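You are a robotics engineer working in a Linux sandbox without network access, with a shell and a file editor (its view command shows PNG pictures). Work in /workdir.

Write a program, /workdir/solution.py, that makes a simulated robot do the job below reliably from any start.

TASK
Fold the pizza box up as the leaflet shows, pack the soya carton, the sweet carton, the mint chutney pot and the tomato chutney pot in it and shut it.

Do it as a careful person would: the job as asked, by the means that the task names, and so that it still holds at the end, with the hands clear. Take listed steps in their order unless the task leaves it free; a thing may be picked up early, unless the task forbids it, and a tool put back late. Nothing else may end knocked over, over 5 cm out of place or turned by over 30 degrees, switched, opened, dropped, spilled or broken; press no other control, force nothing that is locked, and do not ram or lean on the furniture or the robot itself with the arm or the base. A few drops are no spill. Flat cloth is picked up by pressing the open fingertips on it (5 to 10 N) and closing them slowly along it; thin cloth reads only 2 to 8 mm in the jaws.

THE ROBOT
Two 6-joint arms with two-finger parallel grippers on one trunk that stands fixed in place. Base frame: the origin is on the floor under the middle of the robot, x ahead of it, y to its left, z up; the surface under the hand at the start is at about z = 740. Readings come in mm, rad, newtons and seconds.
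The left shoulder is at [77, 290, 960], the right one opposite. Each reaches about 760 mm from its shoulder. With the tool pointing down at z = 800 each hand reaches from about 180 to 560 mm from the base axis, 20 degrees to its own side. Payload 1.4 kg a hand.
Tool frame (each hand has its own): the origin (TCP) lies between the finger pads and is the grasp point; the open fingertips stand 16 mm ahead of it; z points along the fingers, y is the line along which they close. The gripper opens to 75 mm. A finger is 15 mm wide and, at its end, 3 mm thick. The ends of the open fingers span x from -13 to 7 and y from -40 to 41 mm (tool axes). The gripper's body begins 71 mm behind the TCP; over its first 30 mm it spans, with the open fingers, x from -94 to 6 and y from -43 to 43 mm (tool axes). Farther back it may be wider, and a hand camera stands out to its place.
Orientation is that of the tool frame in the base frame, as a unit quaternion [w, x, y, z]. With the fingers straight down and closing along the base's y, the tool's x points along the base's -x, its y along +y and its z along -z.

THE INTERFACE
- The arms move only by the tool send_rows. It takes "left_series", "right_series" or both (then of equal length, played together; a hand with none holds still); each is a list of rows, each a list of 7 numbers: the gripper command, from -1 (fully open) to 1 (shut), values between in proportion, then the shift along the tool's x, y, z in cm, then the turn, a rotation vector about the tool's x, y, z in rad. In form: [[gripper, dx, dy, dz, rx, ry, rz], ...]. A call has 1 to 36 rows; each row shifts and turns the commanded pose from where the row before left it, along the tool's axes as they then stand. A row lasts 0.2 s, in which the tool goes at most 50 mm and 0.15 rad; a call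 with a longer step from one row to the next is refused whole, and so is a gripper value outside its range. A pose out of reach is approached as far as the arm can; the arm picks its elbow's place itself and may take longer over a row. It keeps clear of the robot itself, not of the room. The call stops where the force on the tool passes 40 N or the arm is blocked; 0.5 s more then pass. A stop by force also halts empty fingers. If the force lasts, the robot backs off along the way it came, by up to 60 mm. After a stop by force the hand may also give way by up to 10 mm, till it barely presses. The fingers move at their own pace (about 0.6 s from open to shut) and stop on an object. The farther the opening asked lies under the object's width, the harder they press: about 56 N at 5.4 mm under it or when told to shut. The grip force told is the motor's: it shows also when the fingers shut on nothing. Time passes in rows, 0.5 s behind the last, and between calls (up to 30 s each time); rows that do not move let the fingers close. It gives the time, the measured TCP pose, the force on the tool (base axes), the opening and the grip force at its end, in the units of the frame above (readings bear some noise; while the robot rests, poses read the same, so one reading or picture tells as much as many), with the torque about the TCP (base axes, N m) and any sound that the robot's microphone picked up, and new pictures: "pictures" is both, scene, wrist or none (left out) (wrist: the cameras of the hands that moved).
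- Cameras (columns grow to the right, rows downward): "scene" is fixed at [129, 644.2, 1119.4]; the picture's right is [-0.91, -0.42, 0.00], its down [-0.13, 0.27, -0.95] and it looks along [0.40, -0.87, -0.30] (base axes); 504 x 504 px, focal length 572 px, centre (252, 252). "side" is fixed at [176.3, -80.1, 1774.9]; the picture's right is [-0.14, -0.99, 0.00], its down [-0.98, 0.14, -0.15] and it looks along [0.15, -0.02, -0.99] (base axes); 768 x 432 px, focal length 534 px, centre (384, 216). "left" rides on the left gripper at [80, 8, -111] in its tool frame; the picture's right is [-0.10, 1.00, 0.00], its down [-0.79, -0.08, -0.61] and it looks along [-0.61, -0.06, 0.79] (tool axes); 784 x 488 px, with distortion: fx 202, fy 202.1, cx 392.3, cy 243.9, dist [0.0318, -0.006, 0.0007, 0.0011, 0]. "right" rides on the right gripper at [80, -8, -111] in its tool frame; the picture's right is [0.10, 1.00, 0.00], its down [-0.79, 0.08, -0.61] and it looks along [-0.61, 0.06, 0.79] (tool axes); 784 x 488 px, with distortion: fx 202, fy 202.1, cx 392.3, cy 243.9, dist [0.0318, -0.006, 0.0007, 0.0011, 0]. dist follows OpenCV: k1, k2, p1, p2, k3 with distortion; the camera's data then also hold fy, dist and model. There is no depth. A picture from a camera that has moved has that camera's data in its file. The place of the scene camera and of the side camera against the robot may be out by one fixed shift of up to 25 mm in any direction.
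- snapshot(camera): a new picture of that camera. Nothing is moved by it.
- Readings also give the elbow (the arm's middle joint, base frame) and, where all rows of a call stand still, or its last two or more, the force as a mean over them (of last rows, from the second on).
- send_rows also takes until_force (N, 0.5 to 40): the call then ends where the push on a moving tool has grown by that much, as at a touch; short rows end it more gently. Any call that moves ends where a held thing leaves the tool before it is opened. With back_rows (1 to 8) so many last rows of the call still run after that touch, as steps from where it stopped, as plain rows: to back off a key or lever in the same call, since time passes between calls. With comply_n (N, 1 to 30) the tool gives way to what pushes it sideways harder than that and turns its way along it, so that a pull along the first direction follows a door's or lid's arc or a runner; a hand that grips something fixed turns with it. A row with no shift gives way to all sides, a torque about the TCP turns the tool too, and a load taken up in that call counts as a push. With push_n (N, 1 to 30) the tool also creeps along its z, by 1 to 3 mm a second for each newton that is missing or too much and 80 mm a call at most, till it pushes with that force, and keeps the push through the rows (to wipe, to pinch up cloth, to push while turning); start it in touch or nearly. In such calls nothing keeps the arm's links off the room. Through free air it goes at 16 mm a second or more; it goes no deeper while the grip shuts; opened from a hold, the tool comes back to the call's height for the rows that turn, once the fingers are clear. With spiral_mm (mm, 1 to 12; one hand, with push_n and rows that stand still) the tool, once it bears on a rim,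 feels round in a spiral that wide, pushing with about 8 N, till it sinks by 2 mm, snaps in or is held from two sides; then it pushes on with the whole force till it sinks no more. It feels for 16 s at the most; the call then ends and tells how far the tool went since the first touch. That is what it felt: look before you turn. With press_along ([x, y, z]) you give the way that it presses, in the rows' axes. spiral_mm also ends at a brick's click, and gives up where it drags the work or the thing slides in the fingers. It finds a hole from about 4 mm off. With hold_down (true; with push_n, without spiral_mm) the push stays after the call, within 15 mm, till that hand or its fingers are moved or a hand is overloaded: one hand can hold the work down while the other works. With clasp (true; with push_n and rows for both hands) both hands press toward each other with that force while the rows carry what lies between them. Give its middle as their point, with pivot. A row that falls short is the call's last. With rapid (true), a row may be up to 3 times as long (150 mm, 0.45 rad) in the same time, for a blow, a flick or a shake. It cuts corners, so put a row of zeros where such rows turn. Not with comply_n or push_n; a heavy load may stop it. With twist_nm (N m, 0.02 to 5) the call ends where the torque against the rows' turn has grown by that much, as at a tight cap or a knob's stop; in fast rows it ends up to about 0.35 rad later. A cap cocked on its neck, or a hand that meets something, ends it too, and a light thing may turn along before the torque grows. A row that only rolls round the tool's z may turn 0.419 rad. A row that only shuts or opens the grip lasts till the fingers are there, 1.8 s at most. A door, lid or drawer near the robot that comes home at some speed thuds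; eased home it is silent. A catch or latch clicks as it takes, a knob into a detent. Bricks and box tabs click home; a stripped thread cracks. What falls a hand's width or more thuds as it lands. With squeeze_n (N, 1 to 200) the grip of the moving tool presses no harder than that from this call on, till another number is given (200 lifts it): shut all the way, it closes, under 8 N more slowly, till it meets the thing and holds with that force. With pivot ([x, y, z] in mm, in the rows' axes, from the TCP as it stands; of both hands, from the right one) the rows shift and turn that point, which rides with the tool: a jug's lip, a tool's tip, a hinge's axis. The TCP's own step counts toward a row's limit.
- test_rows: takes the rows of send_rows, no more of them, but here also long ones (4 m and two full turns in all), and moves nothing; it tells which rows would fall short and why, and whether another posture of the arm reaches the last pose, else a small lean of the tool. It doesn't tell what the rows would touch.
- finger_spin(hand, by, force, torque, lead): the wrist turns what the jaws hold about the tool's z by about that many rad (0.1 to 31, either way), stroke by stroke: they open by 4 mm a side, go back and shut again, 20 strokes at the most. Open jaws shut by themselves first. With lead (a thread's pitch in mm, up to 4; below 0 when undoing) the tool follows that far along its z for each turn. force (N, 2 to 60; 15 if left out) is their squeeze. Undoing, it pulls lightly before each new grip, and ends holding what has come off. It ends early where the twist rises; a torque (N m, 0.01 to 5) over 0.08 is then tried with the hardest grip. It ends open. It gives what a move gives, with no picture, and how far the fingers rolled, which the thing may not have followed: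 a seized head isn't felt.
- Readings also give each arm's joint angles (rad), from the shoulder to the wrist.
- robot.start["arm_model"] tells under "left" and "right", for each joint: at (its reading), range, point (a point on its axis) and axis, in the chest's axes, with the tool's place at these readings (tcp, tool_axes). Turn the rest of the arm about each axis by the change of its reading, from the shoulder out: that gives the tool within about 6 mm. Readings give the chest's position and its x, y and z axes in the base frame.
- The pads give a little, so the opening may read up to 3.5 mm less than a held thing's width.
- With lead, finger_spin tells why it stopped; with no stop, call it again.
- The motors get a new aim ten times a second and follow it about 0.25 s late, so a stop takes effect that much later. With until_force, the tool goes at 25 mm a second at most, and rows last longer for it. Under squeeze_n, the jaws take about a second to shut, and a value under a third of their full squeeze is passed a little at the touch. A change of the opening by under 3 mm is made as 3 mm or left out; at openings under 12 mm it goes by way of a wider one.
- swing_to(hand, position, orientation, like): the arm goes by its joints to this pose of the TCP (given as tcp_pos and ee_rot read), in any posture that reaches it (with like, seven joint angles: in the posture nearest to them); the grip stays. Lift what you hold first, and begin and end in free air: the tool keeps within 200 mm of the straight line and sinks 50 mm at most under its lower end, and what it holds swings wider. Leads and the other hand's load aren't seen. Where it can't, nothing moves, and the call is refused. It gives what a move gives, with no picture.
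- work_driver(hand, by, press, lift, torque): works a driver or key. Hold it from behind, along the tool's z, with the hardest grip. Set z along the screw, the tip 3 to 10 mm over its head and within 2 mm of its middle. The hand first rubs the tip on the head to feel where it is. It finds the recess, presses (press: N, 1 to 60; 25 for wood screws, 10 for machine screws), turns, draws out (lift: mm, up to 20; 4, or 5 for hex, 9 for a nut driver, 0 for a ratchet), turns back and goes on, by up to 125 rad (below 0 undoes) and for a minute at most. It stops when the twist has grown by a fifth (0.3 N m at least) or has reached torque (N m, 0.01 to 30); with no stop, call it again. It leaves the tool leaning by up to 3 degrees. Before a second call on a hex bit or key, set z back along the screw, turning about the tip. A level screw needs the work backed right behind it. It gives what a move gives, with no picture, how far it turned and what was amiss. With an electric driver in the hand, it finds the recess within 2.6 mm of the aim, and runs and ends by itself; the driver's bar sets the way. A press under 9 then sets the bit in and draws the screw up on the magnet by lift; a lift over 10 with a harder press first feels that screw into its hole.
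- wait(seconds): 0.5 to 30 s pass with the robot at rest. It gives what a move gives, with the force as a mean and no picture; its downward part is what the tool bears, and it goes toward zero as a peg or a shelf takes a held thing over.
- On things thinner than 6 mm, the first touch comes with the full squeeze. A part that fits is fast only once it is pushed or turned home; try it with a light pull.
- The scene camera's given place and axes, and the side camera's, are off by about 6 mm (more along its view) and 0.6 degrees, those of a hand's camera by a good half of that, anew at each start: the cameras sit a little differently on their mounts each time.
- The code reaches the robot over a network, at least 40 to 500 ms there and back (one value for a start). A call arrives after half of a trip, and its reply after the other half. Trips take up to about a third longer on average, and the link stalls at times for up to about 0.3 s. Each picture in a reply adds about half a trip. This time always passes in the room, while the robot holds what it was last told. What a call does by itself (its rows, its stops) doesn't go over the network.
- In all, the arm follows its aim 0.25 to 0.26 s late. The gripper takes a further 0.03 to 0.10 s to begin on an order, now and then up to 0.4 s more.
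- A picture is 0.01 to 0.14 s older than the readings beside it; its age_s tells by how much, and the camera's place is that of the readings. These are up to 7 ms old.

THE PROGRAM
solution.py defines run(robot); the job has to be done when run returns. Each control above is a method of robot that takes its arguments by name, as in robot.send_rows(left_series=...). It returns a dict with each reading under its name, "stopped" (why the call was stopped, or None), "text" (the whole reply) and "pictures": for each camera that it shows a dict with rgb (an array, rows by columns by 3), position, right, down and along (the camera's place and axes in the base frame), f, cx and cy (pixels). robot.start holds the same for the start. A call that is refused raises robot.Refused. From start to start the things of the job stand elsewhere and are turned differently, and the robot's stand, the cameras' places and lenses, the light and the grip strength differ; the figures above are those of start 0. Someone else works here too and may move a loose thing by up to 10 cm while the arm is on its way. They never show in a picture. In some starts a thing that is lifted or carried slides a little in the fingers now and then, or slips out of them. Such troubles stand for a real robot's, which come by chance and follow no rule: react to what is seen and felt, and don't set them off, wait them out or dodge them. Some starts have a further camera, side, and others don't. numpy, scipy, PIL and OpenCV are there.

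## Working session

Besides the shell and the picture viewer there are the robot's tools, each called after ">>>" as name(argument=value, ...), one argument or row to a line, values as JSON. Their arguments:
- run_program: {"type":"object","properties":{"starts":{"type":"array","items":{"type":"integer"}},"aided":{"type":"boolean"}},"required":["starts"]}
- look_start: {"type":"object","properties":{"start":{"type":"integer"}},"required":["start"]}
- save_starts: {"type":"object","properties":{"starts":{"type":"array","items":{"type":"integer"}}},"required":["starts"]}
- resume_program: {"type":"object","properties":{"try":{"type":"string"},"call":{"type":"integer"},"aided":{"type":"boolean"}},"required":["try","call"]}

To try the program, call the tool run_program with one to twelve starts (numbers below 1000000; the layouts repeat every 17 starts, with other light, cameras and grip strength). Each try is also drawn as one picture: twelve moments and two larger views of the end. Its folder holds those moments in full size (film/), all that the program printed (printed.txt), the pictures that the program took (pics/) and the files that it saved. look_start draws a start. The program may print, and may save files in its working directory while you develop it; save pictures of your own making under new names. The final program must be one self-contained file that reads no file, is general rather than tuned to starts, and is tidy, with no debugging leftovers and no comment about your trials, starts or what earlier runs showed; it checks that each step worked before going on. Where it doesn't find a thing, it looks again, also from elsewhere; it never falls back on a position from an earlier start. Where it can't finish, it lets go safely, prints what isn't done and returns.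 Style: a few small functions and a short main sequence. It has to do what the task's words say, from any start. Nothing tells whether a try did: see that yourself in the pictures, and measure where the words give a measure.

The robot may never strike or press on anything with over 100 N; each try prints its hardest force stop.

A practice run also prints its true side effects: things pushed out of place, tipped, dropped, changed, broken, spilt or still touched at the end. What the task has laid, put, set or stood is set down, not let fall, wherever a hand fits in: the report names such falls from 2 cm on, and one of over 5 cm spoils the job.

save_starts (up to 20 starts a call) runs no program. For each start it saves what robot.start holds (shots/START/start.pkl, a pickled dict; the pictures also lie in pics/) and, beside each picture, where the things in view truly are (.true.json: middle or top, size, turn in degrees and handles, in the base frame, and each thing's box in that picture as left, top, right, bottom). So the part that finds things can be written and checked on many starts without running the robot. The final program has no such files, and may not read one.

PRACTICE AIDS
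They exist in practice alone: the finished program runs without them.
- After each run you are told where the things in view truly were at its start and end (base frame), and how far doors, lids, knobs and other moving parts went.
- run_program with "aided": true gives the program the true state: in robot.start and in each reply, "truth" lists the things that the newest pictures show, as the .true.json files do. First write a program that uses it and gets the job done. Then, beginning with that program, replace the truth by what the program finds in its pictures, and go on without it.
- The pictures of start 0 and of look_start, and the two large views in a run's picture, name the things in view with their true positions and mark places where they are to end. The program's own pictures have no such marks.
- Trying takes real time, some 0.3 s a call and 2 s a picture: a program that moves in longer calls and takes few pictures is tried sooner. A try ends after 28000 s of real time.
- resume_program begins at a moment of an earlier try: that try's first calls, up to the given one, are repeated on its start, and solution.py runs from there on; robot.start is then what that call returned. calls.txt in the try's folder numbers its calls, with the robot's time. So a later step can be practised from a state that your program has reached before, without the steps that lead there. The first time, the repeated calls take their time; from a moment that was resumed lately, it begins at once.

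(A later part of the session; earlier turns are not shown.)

View /workdir/tmp/a.png

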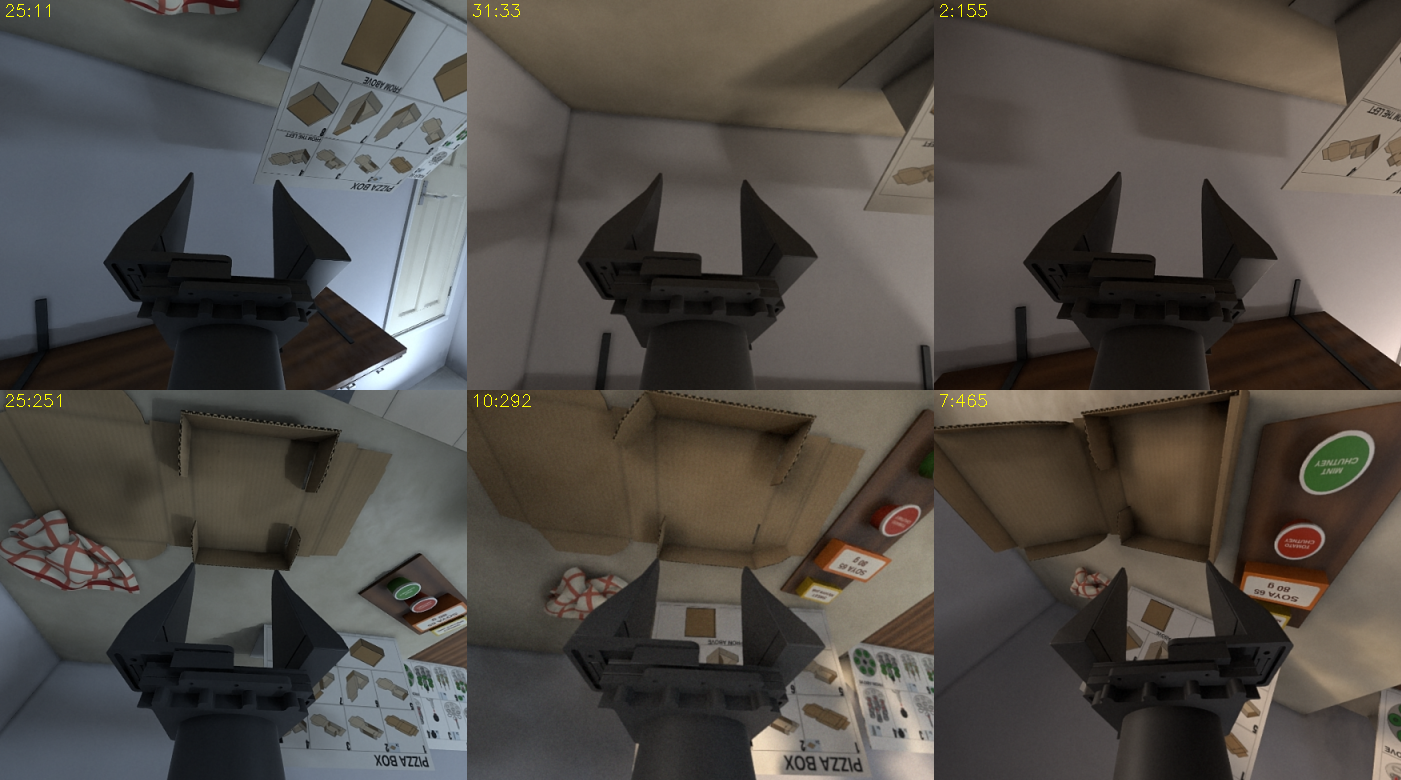

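```bash
cd /workdir && ls && wc -l src/*.py dev/*.py && cat mk && cat src/a_base.py src/b_box.py
```

```text
dev
lg
mk
pics
pr
prs
runs
shots
sm
solution.py
src
start0
tmp
   119 src/a_base.py
   110 src/b_box.py
   102 src/c_vision.py
   164 src/d_world.py
   244 src/e_arm.py
   162 src/f_survey.py
   117 src/g_fold.py
   177 src/h_two.py
    71 src/i_items.py
   140 src/j_pack.py
    50 src/j_towel.py
   165 src/k_main.py
     5 dev/all.py
    20 dev/coll.py
    15 dev/e1.py
    11 dev/e2.py
    16 dev/e3.py
     5 dev/e4.py
     5 dev/e5.py
    60 dev/fit0.py
    48 dev/h.py
    67 dev/harness.py
    36 dev/kin.py
    18 dev/lib0.py
     8 dev/tail.py
    17 dev/vis.py
   122 dev/x.py
     9 dev/x1.py
    18 dev/x2.py
    14 dev/x3.py
    10 dev/x4.py
    34 dev/x5.py
    22 dev/x6.py
  2181 total
#!/usr/bin/env python3
# mk exp [run:checkpoint:start ...]
import sys,pickle,glob,os
os.chdir('/workdir'); st=[]
for a in sys.argv[2:]:
    run,name,start=(a.split(':')+[''])[:3]
    d=glob.glob(f'runs/{int(run):03d}_start'+(start or '*'))[0]; n,s=pickle.load(open(d+'/cps.pkl','rb'))[name]; print(d[5:],n); st.append(s)
src=''.join(open(f).read() for f in sorted(glob.glob('src/[a-z]_*.py')))
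open('solution.py','w').write(src+f'\nSTATE={st!r}\n'+''.join(open(f'dev/{n}.py').read() for n in ['coll','harness',sys.argv[1]]))
compile(open('solution.py').read(),'solution.py','exec')
"""Folds the pizza box as its leaflet shows, packs the two cartons and the two pots in it and shuts it.

Lengths are in mm, forces in N; angles are in degrees, except for joint angles and rotation vectors.
The box frame lies on the table under the middle of the box's floor: y points to the lid, z up.
"""
from typing import NamedTuple

import cv2
import numpy as np
from scipy.optimize import least_squares, minimize
from scipy.spatial.transform import Rotation

TABLE = 740.0
EX, EY, EZ = np.eye(3)


class Stuck(Exception):
    """A step could not be done."""


class Stopped(Stuck):
    """The robot ended a move early."""


def vec(*values):
    return np.array(values, float)


def spin(rotvec):
    return cv2.Rodrigues(np.array(rotvec, float))[0]


def rotvec_of(R):
    return Rotation.from_matrix(R).as_rotvec()


def rx(degrees):
    return spin(np.radians(degrees) * EX)


def ry(degrees):
    return spin(np.radians(degrees) * EY)


def rz(degrees):
    return spin(np.radians(degrees) * EZ)


def sincos(degrees):
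    return np.sin(np.radians(degrees)), np.cos(np.radians(degrees))


def wrap(degrees):
    return (degrees + 180) % 360 - 180


def heading(direction):
    return np.degrees(np.arctan2(direction[1], direction[0]))


def down(yaw, lean=0.0, toward=0.0):
    """The tool pointing down with its x at the heading yaw, its top then leant toward a heading."""
    return rz(toward) @ ry(lean) @ rz(yaw - toward) @ np.diag([1.0, -1.0, -1.0])


# ---------------------------------------------------------------- kinematics

SIDE = {'left': 1.0, 'right': -1.0}
LIMITS = np.array([[-2.58, 3.02], [-1.53, 2.05], [0.30, 3.05], [-1.535, 1.535], [0.04, 3.10], [-2.059, 2.059]])
WRIST_TO_TCP = vec(44, 0, 166.3)
TIP = vec(0, 0, 16)


def links(hand):
    """Axis and offset of each joint, from the shoulder out."""
    s = SIDE[hand]
    return [(-s * EZ, vec(60, 300 * s, 960)), (EY, vec(20, 0, 0)), (EY, vec(0, 0, 264)),
            (EY, vec(-60, 0, 245)), (-s * EX, vec(0, 0, 74)), (EY, vec(0, 0, 0))]


def forward(hand, q, flaws=None):
    """TCP position, orientation and Jacobian at the joint angles q; flaws shift and turn each link."""
    p, R, points, axes = np.zeros(3), np.eye(3), [], []
    for i, (axis, offset) in enumerate(links(hand)):
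        p = p + R @ offset
        if flaws is not None:
            p, R = p + R @ flaws[i, :3], R @ spin(flaws[i, 3:])
        points.append(p)
        axes.append(R @ axis)
        R = R @ spin(q[i] * axis)
    R = R @ spin(SIDE[hand] * np.pi / 2 * EX)
    p = p + R @ WRIST_TO_TCP
    return p, R, np.vstack([np.cross(axes, p - np.array(points)).T, np.array(axes).T])


def inverse(hand, p, R):
    """Joint angles for a TCP pose, and the least margin to a joint's limit (negative out of reach)."""
    s, upper, lower = SIDE[hand], 264.0, 252.3
    wrist = p - R @ WRIST_TO_TCP - links(hand)[0][1]
    x, _, z = (rz(-heading(wrist)) @ R).T
    pitch = np.pi + np.arctan2(-z[0], -z[2])
    axis5 = vec(np.cos(pitch), 0, -np.sin(pitch))
    out = np.hypot(wrist[0], wrist[1]) - 20 - 74 * np.sin(pitch)
    up = wrist[2] - 74 * np.cos(pitch)
    span = np.hypot(out, up)
    bend = np.arccos(np.clip((span ** 2 - upper ** 2 - lower ** 2) / (2 * upper * lower), -1, 1))
    shoulder = np.arctan2(out, up) - np.arctan2(lower * np.sin(bend), upper + lower * np.cos(bend))
    elbow = bend + 0.2402
    q = vec(-s * np.radians(heading(wrist)), shoulder, elbow, pitch - shoulder - elbow,
            np.pi / 2 + s * np.arcsin(np.clip(z[1], -1, 1)), s * np.arctan2(np.cross(axis5, x) @ -z, axis5 @ x))
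    return q, min((q - LIMITS[:, 0]).min(), (LIMITS[:, 1] - q).min(), (upper + lower - span) / 150)


def reading(reply, hand):
    """The TCP pose as the motors tell it."""
    w, x, y, z = reply[hand + '_ee_rot']
    return vec(*reply[hand + '_tcp_pos']), Rotation.from_quat([x, y, z, w]).as_matrix()


# ---------------------------------------------------------------- the blank

HALF_CARD = 1.5


class Panel(NamedTuple):
    """A panel of the flat blank: its crease lies `at` mm along the direction `out`, which leads away from its parent."""
    parent: str
    out: np.ndarray
    at: float
    outline: np.ndarray


def blank_panels():
    """The panels by name, parents first; + and - tell the side of the box's x axis."""
    def whole(*half):
        return vec(*half, *[(-x, y) for x, y in reversed(half)])

    panels = {
        'floor': Panel('', EX, 0, whole((86.5, -91.5), (86.5, 91.5))),
        'front': Panel('floor', -EY, 91.5, whole((86.5, -141.6), (86.5, -91.5))),
        'top': Panel('front', -EY, 141.6, whole((84, -148.3), (84, -141.6))),
        'inner': Panel('top', -EY, 148.3, whole((30, -196), (32, -199), (63, -199), (65, -196), (80.5, -196), (84, -148.3))),
        'back': Panel('floor', EY, 91.5, whole((86.5, 91.5), (86.5, 141.2))),
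        'lid': Panel('back', EY, 141.2, whole((82, 141.2), (82, 314.7))),
        'flap': Panel('lid', EY, 314.7, whole((76.5, 314.7), (64.5, 356)))}
    ear = vec((89, 88.2), (134.8, 88.2), (134.8, 126), (124.5, 146.5), (89, 146.5))
    wing = vec((82, 147), (84, 147), (105, 160), (114, 172), (117, 178), (122.6, 191), (123.8, 196), (123.8, 291), (86, 306), (82, 306))
    for s, mark in ((1, '+'), (-1, '-')):
        panels['side' + mark] = Panel('floor', s * EX, 86.5, vec((86.5, -88.2), (136.5, -88.2), (136.5, 88.2), (86.5, 88.2)) * (s, 1))
        panels['front ear' + mark] = Panel('side' + mark, -EY, 88.2, ear * (s, -1))
        panels['back ear' + mark] = Panel('side' + mark, EY, 88.2, ear * (s, 1))
        panels['wing' + mark] = Panel('lid', s * EX, 82, wing * (s, 1))
    return panels


def blank_map():
    """The number of the panel at each square mm of the flat blank, counted from 1."""
    labels = np.zeros((800, 800), np.uint8)
    for number, panel in enumerate(PANELS.values(), 1):
        cv2.fillPoly(labels, [np.round(panel.outline + 400).astype(np.int32)], number)
    return labels


def edge_samples(outline, spacing=5.0):
    """Points along an outline and the outward normals there."""
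    points, normals = [], []
    hand = np.sign(cv2.contourArea(outline.astype(np.float32), True))
    for a, b in zip(outline, np.roll(outline, -1, 0)):
        length = np.linalg.norm(b - a)
        tx, ty = (b - a) / length
        for along in np.arange(3, length - 2.9, spacing):
            points.append((a[0] + along * tx, a[1] + along * ty, 0))
            normals.append((hand * ty, -hand * tx, 0))
    return vec(*points), vec(*normals)


PANELS = blank_panels()
CREASES = list(PANELS)[1:]
BLANK_MAP = blank_map()
EDGES = [edge_samples(panel.outline) for panel in PANELS.values()]
EDGE_POINT, EDGE_NORMAL = (np.vstack(part) for part in zip(*EDGES))
EDGE_PANEL = np.concatenate([[i] * len(points) for i, (points, _) in enumerate(EDGES)])


def panel_frames(angles):
    """For each panel the rotation and shift that take the flat blank into the box frame, at these crease angles."""
    frames = {'floor': (np.eye(3), HALF_CARD * EZ)}
    for name, angle in zip(CREASES, angles):
        parent, out, at, _ = PANELS[name]
        R, t = frames[parent]
        fold = spin(np.radians(angle) * vec(out[1], -out[0], 0))
        frames[name] = R @ fold, t + R @ (at * out - fold @ (at * out))
    return tuple(np.array(part) for part in zip(*frames.values()))


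def folded(panel, point, angles):
    """Where a point of the flat blank comes to lie with the named creases at these angles."""
    R, t = (part[list(PANELS).index(panel)] for part in panel_frames([angles.get(name, 0) for name in CREASES]))
    return R @ point + t


def hits_box(angles, eye, points):
    """Which of the rays from the eye through the points meet the box."""
    hit = np.zeros(len(points), bool)
    for number, (R, t) in enumerate(zip(*panel_frames(angles)), 1):
        start, rays = (eye - t) @ R, (points - eye) @ R
        far = -start[2] / (rays[:, 2] + 1e-9)
        x, y = np.clip(start[:2] + far[:, None] * rays[:, :2] + 400.5, 0, 799).astype(int).T
        hit |= (far > 0) & (BLANK_MAP[y, x] == number)
    return hit


def silhouette(angles, eye):
    """The edge samples that show against the background: index, offset to the card's face, place and outward direction."""
    R, t = (part[EDGE_PANEL] for part in panel_frames(angles))
    points, normals = np.einsum('nij,nj->ni', R, EDGE_POINT) + t, np.einsum('nij,nj->ni', R, EDGE_NORMAL)
    outward = np.cross(np.cross(R[:, :, 2], normals), points - eye)
    outward *= (np.sign(np.sum(outward * normals, 1)) / np.linalg.norm(outward, axis=1))[:, None]
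    face = HALF_CARD * np.sign(np.sum(outward * R[:, :, 2], 1))
    points = points + face[:, None] * R[:, :, 2]
    seen = np.flatnonzero(~hits_box(angles, eye, points + 2 * outward) & ~hits_box(angles, eye, points + 5 * outward))
    return seen, face[seen], points[seen], outward[seen]


def edge_places(angles, index, face):
    R, t = (part[EDGE_PANEL[index]] for part in panel_frames(angles))
    return np.einsum('nij,nj->ni', R, EDGE_POINT[index] + face[:, None] * EZ) + t
```

```bash
cd /workdir && cat src/c_vision.py src/d_world.py
```

```text
# ---------------------------------------------------------------- pictures

CARD_OVER_TABLE = 0.26      # how much the card's log(red / blue) lies above the table's
UNSURE = 10.0               # a panel whose angle is in this much doubt is not used to place the box


def project(picture, pose, points):
    """Pixels of points, seen by a camera at pose = (position, axes); nan for what lies out of its sight."""
    x, y, z = np.moveaxis((points - pose[0]) @ pose[1], -1, 0)
    z = np.where(z > 0.39 * np.hypot(x, y), z, np.nan)
    x, y = x / z, y / z
    k1, k2, p1, p2, k3 = picture.get('dist', np.zeros(5))
    r2 = x * x + y * y
    k = 1 + r2 * (k1 + r2 * (k2 + r2 * k3))
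    x, y = x * k + 2 * p1 * x * y + p2 * (r2 + 2 * x * x), y * k + p1 * (r2 + 2 * y * y) + 2 * p2 * x * y
    return np.stack([picture['f'] * x + picture['cx'], picture.get('fy', picture['f']) * y + picture['cy']], -1) - 0.5


def colours_at(picture, pixels):
    """Smoothed colours at a grid of pixels; black outside the picture."""
    if 'smooth' not in picture:
        picture['smooth'] = cv2.GaussianBlur(picture['rgb'].astype(np.float32), (0, 0), 0.7)
    return cv2.remap(picture['smooth'], np.nan_to_num(pixels, nan=-9).astype(np.float32), None, cv2.INTER_LINEAR)


def brownness(colours):
    return np.log((colours[..., 0] + 4) / (colours[..., 2] + 4))


def table_grid(x0, x1, y0, y1, step, z):
    x, y = np.meshgrid(np.arange(x0, x1, step), np.arange(y0, y1, step))
    return np.dstack([x, y, np.full(x.shape, z)]).astype(float)


def find_edges(picture, pixels, normals, reach, limit):
    """For each pixel, how far along its normal the card ends and the table begins; nan where no such edge is near."""
    steps = np.arange(-reach - 4, reach + 4.1, 0.5)
    colours = colours_at(picture, pixels[:, None] + steps[None, :, None] * normals[:, None])
    brown, green = brownness(colours), colours[..., 1]
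    inside, outside = np.s_[:, 3:-13], np.s_[:, 13:-3]
    fits = (brown[inside] > limit) & (brown[outside] < limit) & (brown[outside] > limit - 0.3) & (green.min(1, keepdims=True) > 1) \
        & (green[outside] > 0.75 * green[inside]) & (green[inside] > 0.3 * green[outside])
    drop = np.where(fits, brown[inside] - brown[outside], 0)
    best = (np.minimum(drop, 0.3) * (1 - 0.3 * np.abs(steps[8:-8]) / reach)).argmax(1)
    rows, near = np.arange(len(best))[:, None], best[:, None] + np.arange(3, 14)
    window = colours[rows, near]
    slope = np.einsum('nkc,nc->nk', window[:, 2:] - window[:, :-2], window[:, -1] - window[:, 0]).clip(1e-3) ** 2
    return np.where(drop[rows[:, 0], best] > 0.14, np.sum(slope * steps[near[:, 1:-1]], 1) / slope.sum(1), np.nan)


def nudged(pose, change):
    return pose[0] + change[:3], spin(change[3:6]) @ pose[1]


def match_box(picture, pose, spread, angles, doubts, limit):
    """Fits the camera's pose (box frame, with covariance spread) and the crease angles to the box's outline.

    Returns the changes to both, their covariance and the share of each panel's outline that was found.
    """
    size = 6 + len(angles)
    root = np.zeros((size, size))
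    root[:6, :6], root[6:, 6:] = np.linalg.cholesky(spread), np.diag(doubts)
    state, sure = np.zeros(size), {'floor': True}
    for name, doubt in zip(CREASES, doubts):
        sure[name] = doubt < UNSURE and sure[PANELS[name].parent]
    for reach in (20, 12, 7, 4, 3):
        change = root @ state
        now = nudged(pose, change)
        index, face, points, outward = silhouette(angles + change[6:], now[0])
        pixels = project(picture, now, points)
        along = project(picture, now, points + np.cross(outward, points - now[0]) / 300) - pixels
        normals = along[:, ::-1] * (1, -1) / np.linalg.norm(along, axis=1, keepdims=True)
        normals *= np.sign(np.sum(normals * (project(picture, now, points + outward) - pixels), 1))[:, None]
        edges = find_edges(picture, pixels, normals, reach, limit)
        found = np.isfinite(edges) & np.array(list(sure.values()))[EDGE_PANEL[index]]
        targets = (pixels + edges[:, None] * normals)[found]

        def misses(trial):
            change = root @ trial
            seen = project(picture, nudged(pose, change), edge_places(angles + change[6:], index[found], face[found]))
            return np.nan_to_num(np.sum((seen - targets) * normals[found], 1))

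        def costs(trial):
            scale, miss = max(0.6, reach / 6), misses(trial)
            return np.concatenate([np.sign(miss) * np.sqrt(np.log1p((miss / scale) ** 2)), trial])

        fit = least_squares(costs, state, max_nfev=15)
        state = fit.x
    good = index[found][np.abs(misses(state)) < 1.2]
    support = {name: int(np.sum(EDGE_PANEL[good] == i)) for i, name in enumerate(PANELS)}
    return root @ state, root @ np.linalg.inv(fit.jac.T @ fit.jac) @ root.T, support


def fingertip_pixel(grey, guess):
    """The apex of the dark finger near a pixel: the middle of its topmost row that is four pixels wide."""
    zoom, (left, top) = 4, np.round(guess - 16).astype(int)
    patch = cv2.resize(grey[top:top + 40, left:left + 32], None, fx=zoom, fy=zoom, interpolation=cv2.INTER_LINEAR)
    dark = patch < (np.percentile(patch, 3) + np.percentile(patch, 70)) / 2
    row = max(np.flatnonzero(dark.sum(1) < 4 * zoom), default=0)
    return vec(left, top) + (vec(np.flatnonzero(dark[row]).mean() if dark[row].any() else np.nan, row) + 0.5) / zoom - 0.5


# ---------------------------------------------------------------- what is known

APEX = vec(7, 39.2, 12.5)    # the tool point at which fingertip_pixel finds an open finger
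SLOTS = {'left': np.s_[3:45], 'right': np.s_[45:87], 'scene': np.s_[87:93], 'side': np.s_[93:99]}


class World:
    """A Kalman filter over the box's place and the flaws of both arms and all cameras, with the crease angles beside it."""

    def __init__(self):
        self.state, sigma = np.zeros(99), np.ones(99)
        for hand in SIDE:
            flaws = [np.r_[[2.0] * 3, 0.005 + 0.04 * np.abs(axis)] for axis, _ in links(hand)] + [vec(4, 4, 4, 0.008, 0.008, 0.008)]
            flaws[0][:3] = 5
            sigma[SLOTS[hand]] = np.ravel(flaws)
        sigma[SLOTS['scene']] = sigma[SLOTS['side']] = vec(15, 15, 15, 0.012, 0.012, 0.012)
        self.spread = np.diag(sigma ** 2)
        self.angles, self.doubts = np.zeros(len(CREASES)), np.full(len(CREASES), 0.05)
        self.limits, self.support = {}, {}

    @property
    def origin(self):
        return vec(self.state[0], self.state[1], TABLE)

    @property
    def axes(self):
        return rz(self.state[2])

    def angle(self, crease):
        return self.angles[CREASES.index(crease)]

    def expect(self, crease, angle, doubt):
        self.angles[CREASES.index(crease)], self.doubts[CREASES.index(crease)] = angle, doubt
        NEW.add(crease)  #dev

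    def loosen(self, shift=8.0, turn=3.0):
        """The box may have moved, and its raised panels a little."""
        self.doubts = np.maximum(self.doubts, 3.0 * (self.angles > 3))
        self.spread[:3], self.spread[:, :3] = 0, 0
        self.spread[:3, :3] = np.diag([shift, shift, turn]) ** 2

    def trust(self, hand):
        """This arm's flaws are known well enough; no later picture is to change them."""
        self.spread[SLOTS[hand]], self.spread[:, SLOTS[hand]] = 0, 0

    def tool(self, hand, q, slack, state=None):
        """The true TCP pose at the joint readings q; slack tells to which side the shoulder's play was last taken up."""
        flaws = (self.state if state is None else state)[SLOTS[hand]].reshape(7, 6)
        weight = 8.6 * np.sin(q[1]) + 5.3 * np.sin(q[1] + q[2] - 0.24) + 1.5 * np.sin(q[1:4].sum())
        return forward(hand, q + vec(-0.0033 * slack, 0.0013 * (weight - 9), 0, 0, 0, 0), flaws)[:2]

    def camera(self, picture, state=None):
        """The true pose of the camera that took a picture."""
        flaw = (self.state if state is None else state)[SLOTS[picture['camera']]][-6:]
        position, axes = nudged(picture['mount'], flaw)
        if picture['camera'] not in SIDE:
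            return position, axes
        p, R = self.tool(picture['camera'], picture['joints'], picture['slack'], state)
        return p + R @ position, R @ axes

    def camera_at_box(self, picture, state):
        position, axes = self.camera(picture, state)
        back = rz(-state[2])
        return back @ (position - vec(state[0], state[1], TABLE)), back @ axes

    def slopes(self, measure, camera):
        """The Jacobian of a measure of the state that depends on the box and one camera."""
        value = measure(self.state)
        H = np.zeros((len(value), len(self.state)))
        for i in np.r_[0:3, SLOTS[camera]]:
            H[:, i] = (measure(self.state + 1e-4 * (np.arange(len(self.state)) == i)) - value) / 1e-4
        return H

    def learn_fingertips(self, pictures):
        """Ties a hand's camera to its open fingertips, from pictures with different backgrounds."""
        first = pictures[0]
        grey = np.max([cv2.GaussianBlur(picture['rgb'].astype(np.float32).mean(2), (0, 0), 0.5) for picture in pictures], 0)

        def apexes(state):
            return project(first, nudged(first['mount'], state[SLOTS[first['camera']]][-6:]), APEX * vec((1, 1, 1), (1, -1, 1))).ravel()

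        miss = np.ravel([fingertip_pixel(grey, guess) for guess in apexes(self.state).reshape(2, 2)]) - apexes(self.state)
        if np.all(np.abs(miss) < 14):
            H = self.slopes(apexes, first['camera'])
            gain = self.spread @ H.T @ np.linalg.inv(H @ self.spread @ H.T + 0.4 ** 2 * np.eye(4))
            self.state, self.spread = self.state + gain @ miss, self.spread - gain @ H @ self.spread

    def card_limit(self, picture):
        """The brownness that parts card from table in this camera's pictures."""
        if picture['camera'] not in self.limits:
            colours = colours_at(picture, project(picture, self.camera(picture), table_grid(220, 560, -560, 400, 4, TABLE)))
            lit = colours[..., 1] > 0.6 * np.percentile(colours[..., 1], 80)
            counts, bins = np.histogram(brownness(colours[lit]), np.arange(-0.3, 1.0, 0.02))
            counts = np.convolve(counts, [1, 2, 3, 2, 1], 'same')
            gap = round(CARD_OVER_TABLE / 0.02)
            self.limits[picture['camera']] = bins[np.argmax(counts[:-gap] * np.sqrt(counts[gap:]))] + 0.01 + CARD_OVER_TABLE / 2
        return self.limits[picture['camera']]

    def votes(self, picture, grid):
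        """For points of the table: 1 where the picture shows card toward them, -1 where it doesn't, 0 where it can't tell."""
        colours = colours_at(picture, project(picture, self.camera(picture), grid))
        above = brownness(colours) - self.card_limit(picture)
        lit = colours[..., 1] > 0.45 * np.percentile(colours[..., 1][colours[..., 1] > 0], 80)
        return (lit * np.where((above > 0) & (above < 0.3), 1, -1)).astype(np.float32)

    def search(self, picture, turns):
        """Puts the box where its shape best covers the card in a picture, trying these turns of it."""
        grid, patch = table_grid(-240, 1040, -880, 680, 4, TABLE), table_grid(-400, 400, -400, 400, 4, 0)
        votes, eye, best = self.votes(picture, grid), self.camera_at_box(picture, self.state)[0], (-np.inf,)
        shape = hits_box(self.angles, eye, patch.reshape(-1, 3)).reshape(patch.shape[:2]).astype(np.float32)
        shape = 1.5 * shape - 0.5 * cv2.dilate(shape, np.ones((11, 11)))
        for yaw in self.state[2] + turns:
            turned = cv2.warpAffine(shape, cv2.getRotationMatrix2D((100, 100), -yaw, 1), shape.shape)
            _, score, _, (column, row) = cv2.minMaxLoc(cv2.matchTemplate(votes, turned, cv2.TM_CCORR))
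            best = max(best, (score, *grid[row + 100, column + 100, :2], yaw))
        self.state[:3] = best[1:]
        self.loosen(25, 6)

    def read_creases(self, picture):
        """Gives each crease in doubt the angle at which the box's shape best covers the card in a picture."""
        patch, eye = table_grid(-260, 260, -300, 420, 4, 0), self.camera_at_box(picture, self.state)[0]
        votes = self.votes(picture, self.origin + patch @ self.axes.T).ravel()
        rays, votes = patch.reshape(-1, 3)[votes != 0], votes[votes != 0]
        for i in np.flatnonzero(self.doubts >= UNSURE):
            tries = np.arange(max(0, self.angles[i] - 2.5 * self.doubts[i]), self.angles[i] + 2.5 * self.doubts[i], 3.0)
            scores = [votes[hits_box(np.where(np.arange(len(CREASES)) == i, angle, self.angles), eye, rays)].sum() for angle in tries]
            self.angles[i], self.doubts[i] = tries[np.argmax(scores - ((tries - self.angles[i]) / self.doubts[i]) ** 2)], 4.0

    def see(self, picture, least=40):
        """Updates everything from the box's outline in a picture, if enough of that is found; tells whether it was."""
        def away_from(pose):
            def measure(state):
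                position, axes = self.camera_at_box(picture, state)
                return np.r_[position - pose[0], rotvec_of(axes @ pose[1].T)]
            return measure

        noise = np.diag(vec(0.7, 0.7, 0.7, 0.0025, 0.0025, 0.0025) ** 2)
        guess = self.camera_at_box(picture, self.state)
        H = self.slopes(away_from(guess), picture['camera'])
        before = H @ self.spread @ H.T + noise
        change, after, self.support = match_box(picture, guess, before, self.angles, self.doubts, self.card_limit(picture))
        if sum(self.support.values()) < least:
            return False
        start, measure = self.state, away_from(nudged(guess, change))
        for _ in range(3):
            H = self.slopes(measure, picture['camera'])
            gain = self.spread @ H.T @ np.linalg.inv(H @ self.spread @ H.T + noise)
            self.state = start + gain @ (H @ (self.state - start) - measure(self.state))
        settled = np.eye(len(start)) - gain @ H
        self.spread = settled @ self.spread @ settled.T + gain @ (noise + after[:6, :6]) @ gain.T
        self.angles, self.doubts = self.angles + change[6:], np.sqrt(np.diag(after)[6:])
        return True


def labelled(picture, camera, reply, slack=0.0):
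    """A picture with what World needs to know of it: its camera, that camera's mount and the arm's joints."""
    position = vec(*picture['position'])
    u, _, vt = np.linalg.svd(vec(picture['right'], picture['down'], picture['along']).T)
    if camera not in SIDE:
        return dict(picture, camera=camera, mount=(position, u @ vt))
    p, R = reading(reply, camera)
    return dict(picture, camera=camera, mount=((position - p) @ R, R.T @ u @ vt), joints=inverse(camera, p, R)[0], slack=slack)
```

```bash
cd /workdir && cat src/e_arm.py
```

```text
# ---------------------------------------------------------------- the arms

GIVE = 1 / vec(80, 80, 80, 10, 10, 10)          # rad per N m by which each motor gives way
FLEX = vec(1, 1, 1.7, 6, 6, 6) / 1000           # rad per N m by which each joint bends, unseen by its motor
STICKING = vec(6, 12, 13, 8, 7, 7) / 1000       # rad by which each joint trails its command
WRIST_TORQUE = 3.3                              # N m that the wrist bears without being taken for blocked
OPEN = 75.0
NO_FORCE = np.zeros(3)
SHELF = (192, 865)          # the robot's own shelf ends before this x and below this z; no command may enter it
HAND_CORNERS = vec((7, 26, -55), (7, -26, -55), (-99, 15, -65), (-99, -15, -65), (103, 0, -100))    # with the jaws shut


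class Aim(NamedTuple):
    """A true TCP pose, the jaws' opening (None keeps it) and the force to exert at the tool point `at`; base frame."""
    p: np.ndarray
    R: np.ndarray
    jaws: float = None
    force: np.ndarray = NO_FORCE
    at: np.ndarray = TIP

    def shifted(self, shift):
        return self._replace(p=self.p + shift)


def tip_at(point, R, jaws=None):
    return Aim(vec(*point) - R @ TIP, R, jaws)


def shelf_gap(p, R, jaws):
    """How far a hand stays ahead of the robot's shelf."""
    corners = p + (HAND_CORNERS + np.sign(HAND_CORNERS) * jaws / 2 * EY) @ R.T
    return min(corners[corners[:, 2] < SHELF[1], 0], default=np.inf) - SHELF[0]


class Arm:
    """Moves one soft arm to true poses: it allows for the arm's flaws, its friction and its give under a load."""

    def __init__(self, job, hand):
        self.job, self.world, self.hand = job, job.world, hand
        self.lag = np.array([-STICKING, STICKING])
        self.slack, self.jaws, self.force, self.at = np.zeros(6), OPEN, NO_FORCE, TIP
        self.meant, self.command = self.joints, None
        self.home = Aim(vec(250, 420 * SIDE[hand], 950), down(180 + 15 * SIDE[hand]), OPEN)

    @property
    def joints(self):
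        return inverse(self.hand, *reading(self.job.reply, self.hand))[0]

    @property
    def width(self):
        return self.job.reply[self.hand + '_gripper_width']

    @property
    def grip(self):
        return self.job.reply[self.hand + '_grip_force']

    def torques(self, q, force, lever):
        return forward(self.hand, q)[2].T @ np.r_[force, np.cross(lever, force)] / 1000

    def pose(self, q=None):
        """The true TCP pose at some joint readings of the unloaded arm, or else now."""
        if q is None:
            q = self.joints - FLEX * self.torques(self.joints, self.force, reading(self.job.reply, self.hand)[1] @ self.at)
        return self.world.tool(self.hand, q, self.slack[0])

    def point(self, on=TIP):
        """Where a point of the tool is, in the box frame."""
        p, R = self.pose()
        return (p + R @ on - self.world.origin) @ self.world.axes

    def solve(self, p, R):
        """The joint readings at a true pose, and their margin."""
        shift, turn = np.zeros(3), np.eye(3)
        for _ in range(4):
            q, margin = inverse(self.hand, p + shift, turn @ R)
            (p_read, R_read), (p_true, R_true) = forward(self.hand, q)[:2], self.pose(q)
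            shift, turn = p_read - p_true, R_read @ R_true.T
        return q, margin

    def margin(self, *aims):
        return min(self.solve(aim.p, aim.R)[1] for aim in aims)

    def ease(self, *aims):
        """The least margin at some aims, with the robot's shelf counted in."""
        solved = [(*self.solve(aim.p, aim.R), OPEN if aim.jaws is None else aim.jaws) for aim in aims]
        return min(min(margin, 0.1 + shelf_gap(*self.pose(q), jaws) / 80) for q, margin, jaws in solved)

    def swing(self, aim):
        """Goes to an aim through free air, whatever was commanded before."""
        q = self.solve(aim.p, aim.R)[0]
        self.slack = np.clip((q - self.joints) / STICKING, -1, 1)
        self.meant, self.force, self.command = q, NO_FORCE, forward(self.hand, q)[:2]
        self.job.call('swing_to', hand=self.hand, position=self.command[0].tolist(),
                      orientation=np.roll(Rotation.from_matrix(self.command[1]).as_quat(), 1).tolist(), like=np.insert(q, 2, 0).tolist())

    def rows_to(self, q, jaws, force, lever):
        """The rows that take the command on, so that the joints will read q under this force."""
        self.slack = np.clip(self.slack + 2 * (q - self.meant) / STICKING, -1, 1)
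        for _ in range(4):
            p, R, _ = forward(self.hand, q + self.lag.mean(0) + self.slack * (self.lag[1] - self.lag[0]) / 2
                              + (GIVE + FLEX) * self.torques(q, force, lever))
            too_near = -shelf_gap(p, R, jaws)
            if too_near < 1:
                break
            force = force + too_near / 7 * EX
        p0, R0 = self.command
        turn = rotvec_of(R0.T @ R)
        count = int(max(np.linalg.norm(p - p0) / 49, np.linalg.norm(turn) / 0.149)) + 1
        self.meant, self.command = q, (p, R)
        return [[float(np.clip(1 - 2 * jaws / OPEN, -1, 1)), *((p - p0) @ R0 @ spin(turn * i / count) / count / 10).tolist(),
                 *(turn / count).tolist()] for i in range(count)]

    def plan(self, aim, step, turn, by_joints):
        """The rows to an aim, in a straight line for the tool point that it names, or else by the joints."""
        (p0, R0), q0, jaws0, force0, at0 = self.pose(self.meant), self.meant, self.jaws, self.force, self.at
        q1 = self.solve(aim.p, aim.R)[0]
        aim = aim._replace(force=aim.force / max(1, np.abs(self.torques(q1, aim.force, aim.R @ aim.at)[3:]).max() / WRIST_TORQUE))
        self.jaws, self.force, self.at = jaws0 if aim.jaws is None else aim.jaws, aim.force, aim.at
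        start, end, whole = p0 + R0 @ aim.at, aim.p + aim.R @ aim.at, rotvec_of(R0.T @ aim.R)
        load = np.linalg.norm(aim.force - force0) + np.linalg.norm(np.cross(R0 @ (aim.at - at0), force0)) / 100
        count = 1 + int(max(np.linalg.norm(aim.p - p0) / step, np.linalg.norm(whole) / turn, load / 3,
                            by_joints * np.abs(q1 - q0).max() / turn))
        rows = []
        for share in np.arange(1, count + 1) / count:
            R = R0 @ spin(share * whole)
            q = q0 + share * (q1 - q0) if by_joints else self.solve(start + share * (end - start) - R @ aim.at, R)[0]
            jaws, force, at = (old + share * (new - old) for old, new in ((jaws0, self.jaws), (force0, aim.force), (at0, aim.at)))
            rows += self.rows_to(q, jaws, force, R @ at)
            check_hands(self, q)  #dev
        return rows

    def move(self, *aims, step=35, turn=0.11, by_joints=False, free=False, rest=0, **options):
        """Moves through aims; free says that nothing is touched at the end, so that the friction can be learnt."""
        if self.margin(*aims) < 0:
            raise Stuck(f'the {self.hand} hand cannot reach {aims[-1].p.round()}')
        before = self.joints
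        if (aims[0].jaws or 0) > self.width:
            self.jaws = max(self.jaws, self.width)
        rows = [row for aim in aims for row in self.plan(aim, step, turn, by_joints)]
        rows += [[rows[-1][0], 0, 0, 0, 0, 0, 0]] * rest
        pictures = options.pop('pictures', 'none')
        for first in range(0, len(rows), 36):
            reply = self.job.call('send_rows', **{self.hand + '_series': rows[first:first + 36]}, **options,
                                  pictures=pictures if first + 36 >= len(rows) else 'none')
            if reply['stopped']:
                self.meant, self.force, self.command = self.joints, NO_FORCE, reading(reply, self.hand)
                raise Stopped(f'the {self.hand} hand {reply["stopped"]}')
            astray = first + 36 >= len(rows) and np.linalg.norm(self.pose()[0] - aims[-1].p) > 60
            if astray or any('out of reach' in key for key in reply):
                self.swing(Aim(*self.pose()))
                raise Stopped(f'the {self.hand} hand fell short')
        if free:
            self.learn_friction(before)

    def work_jaws(self, opening, squeeze=200):
        """Opens or shuts the jaws without moving the arm, and tells their width then."""
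        self.jaws = opening
        self.job.call('send_rows', **{self.hand + '_series': [[1 - 2 * opening / OPEN, 0, 0, 0, 0, 0, 0]]}, squeeze_n=squeeze)
        return self.width

    def learn_friction(self, before):
        trail = inverse(self.hand, *self.command)[0] - self.joints
        for joint, (way, moved) in enumerate(zip(self.slack, self.joints - before)):
            end = int(way > 0)
            if abs(way) > 0.95 and (way * moved > 0.003 or way * trail[joint] > way * self.lag[end, joint]):
                self.lag[end, joint] = np.clip(trail[joint], -0.04, 0.04)

    def settle(self, aim, tolerance=1.0):
        """Creeps up on an aim in free air."""
        for _ in range(4):
            p, R = self.pose()
            if np.linalg.norm(p + R @ aim.at - aim.p - aim.R @ aim.at) < tolerance:
                break
            error = self.solve(aim.p, aim.R)[0] - self.joints
            self.slack = np.where(np.abs(error) > 0.002, np.sign(error), self.slack)
            self.move(aim, free=True)

    def follow(self, *aims, **options):
        """Moves through aims one by one; card that slips through the jaws ends a call, which is then taken up again."""
        for aim in aims:
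            for last in (False, False, True):
                try:
                    self.move(aim, **options)
                    break
                except Stopped as stop:
                    if last or 'left the tool' not in str(stop):
                        raise

    def bear_down(self, aim, tolerance=9.0, **options):
        """Moves to an aim, and pushes down harder while the hand stays above it; tells whether it got there."""
        for extra in (0, 3, 6, 9):
            self.follow(aim._replace(force=aim.force - extra * EZ), **options)
            p, R = self.pose()
            if (p + R @ aim.at - aim.p - aim.R @ aim.at)[2] < tolerance:
                return True
        return False

    def travel(self, aim, height=TABLE + 130, **options):
        """Up to a height of the TCP, over to an aim and down to it."""
        way = [Aim(*self.pose(self.meant)), aim]
        lifted = [stop._replace(p=vec(*stop.p[:2], height)) for stop in way if stop.p[2] < height - 1]
        self.move(*lifted, aim, by_joints=True, free=True, turn=0.14, **options)

    def withdraw(self, jaws=OPEN, height=TABLE + 90):
        """Lets go and rises straight up; the hand turns toward its posture at home only as far as its reach demands."""
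        p, R = self.pose()
        self.meant = self.joints
        self.job.call('send_rows', **{self.hand + '_series': self.plan(Aim(p, R, jaws), 35, 0.11, False)}, squeeze_n=200)
        top, turn = vec(p[0], p[1], max(p[2], height)), rotvec_of(R.T @ self.home.R)
        ways = [Aim(top, R @ spin(share * turn)) for share in np.linspace(0, 0.5, 11)]
        self.move(max(ways, key=lambda way: min(self.margin(way), 0.03)), step=15, free=True)

    def park(self):
        self.travel(self.home)

    def picture(self, aim=None, **options):
        """A picture of the hand's camera, from an aim or from where it is."""
        if aim is None:
            reply = self.job.robot.snapshot(camera=self.hand)
        else:
            self.travel(aim, rest=2, pictures='wrist', **options)
            reply = self.job.reply
        return labelled(reply['pictures'][self.hand], self.hand, self.job.reply, self.slack[0])


class Job:
    """The robot, its last readings and what is known of the box and the snacks."""

    def __init__(self, robot):
        self.robot, self.reply, self.world = robot, robot.start, World()
        self.snacks, self.towel, self.clicks = {}, None, 0
        self.left, self.right = Arm(self, 'left'), Arm(self, 'right')

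    def call(self, control, **arguments):
        self.reply = getattr(self.robot, control)(**arguments)
        self.clicks += str(self.reply.get('heard')).count('click')
        return self.reply

    def aim(self, point, R, jaws=None, force=NO_FORCE, on=TIP, at=None):
        """The aim that puts the tool point `on` at a point; point, orientation and force are given in the box frame."""
        origin, axes = self.world.origin, self.world.axes
        return Aim(origin + axes @ (vec(*point) - R @ on), axes @ R, jaws, axes @ vec(*force), on if at is None else at)
```

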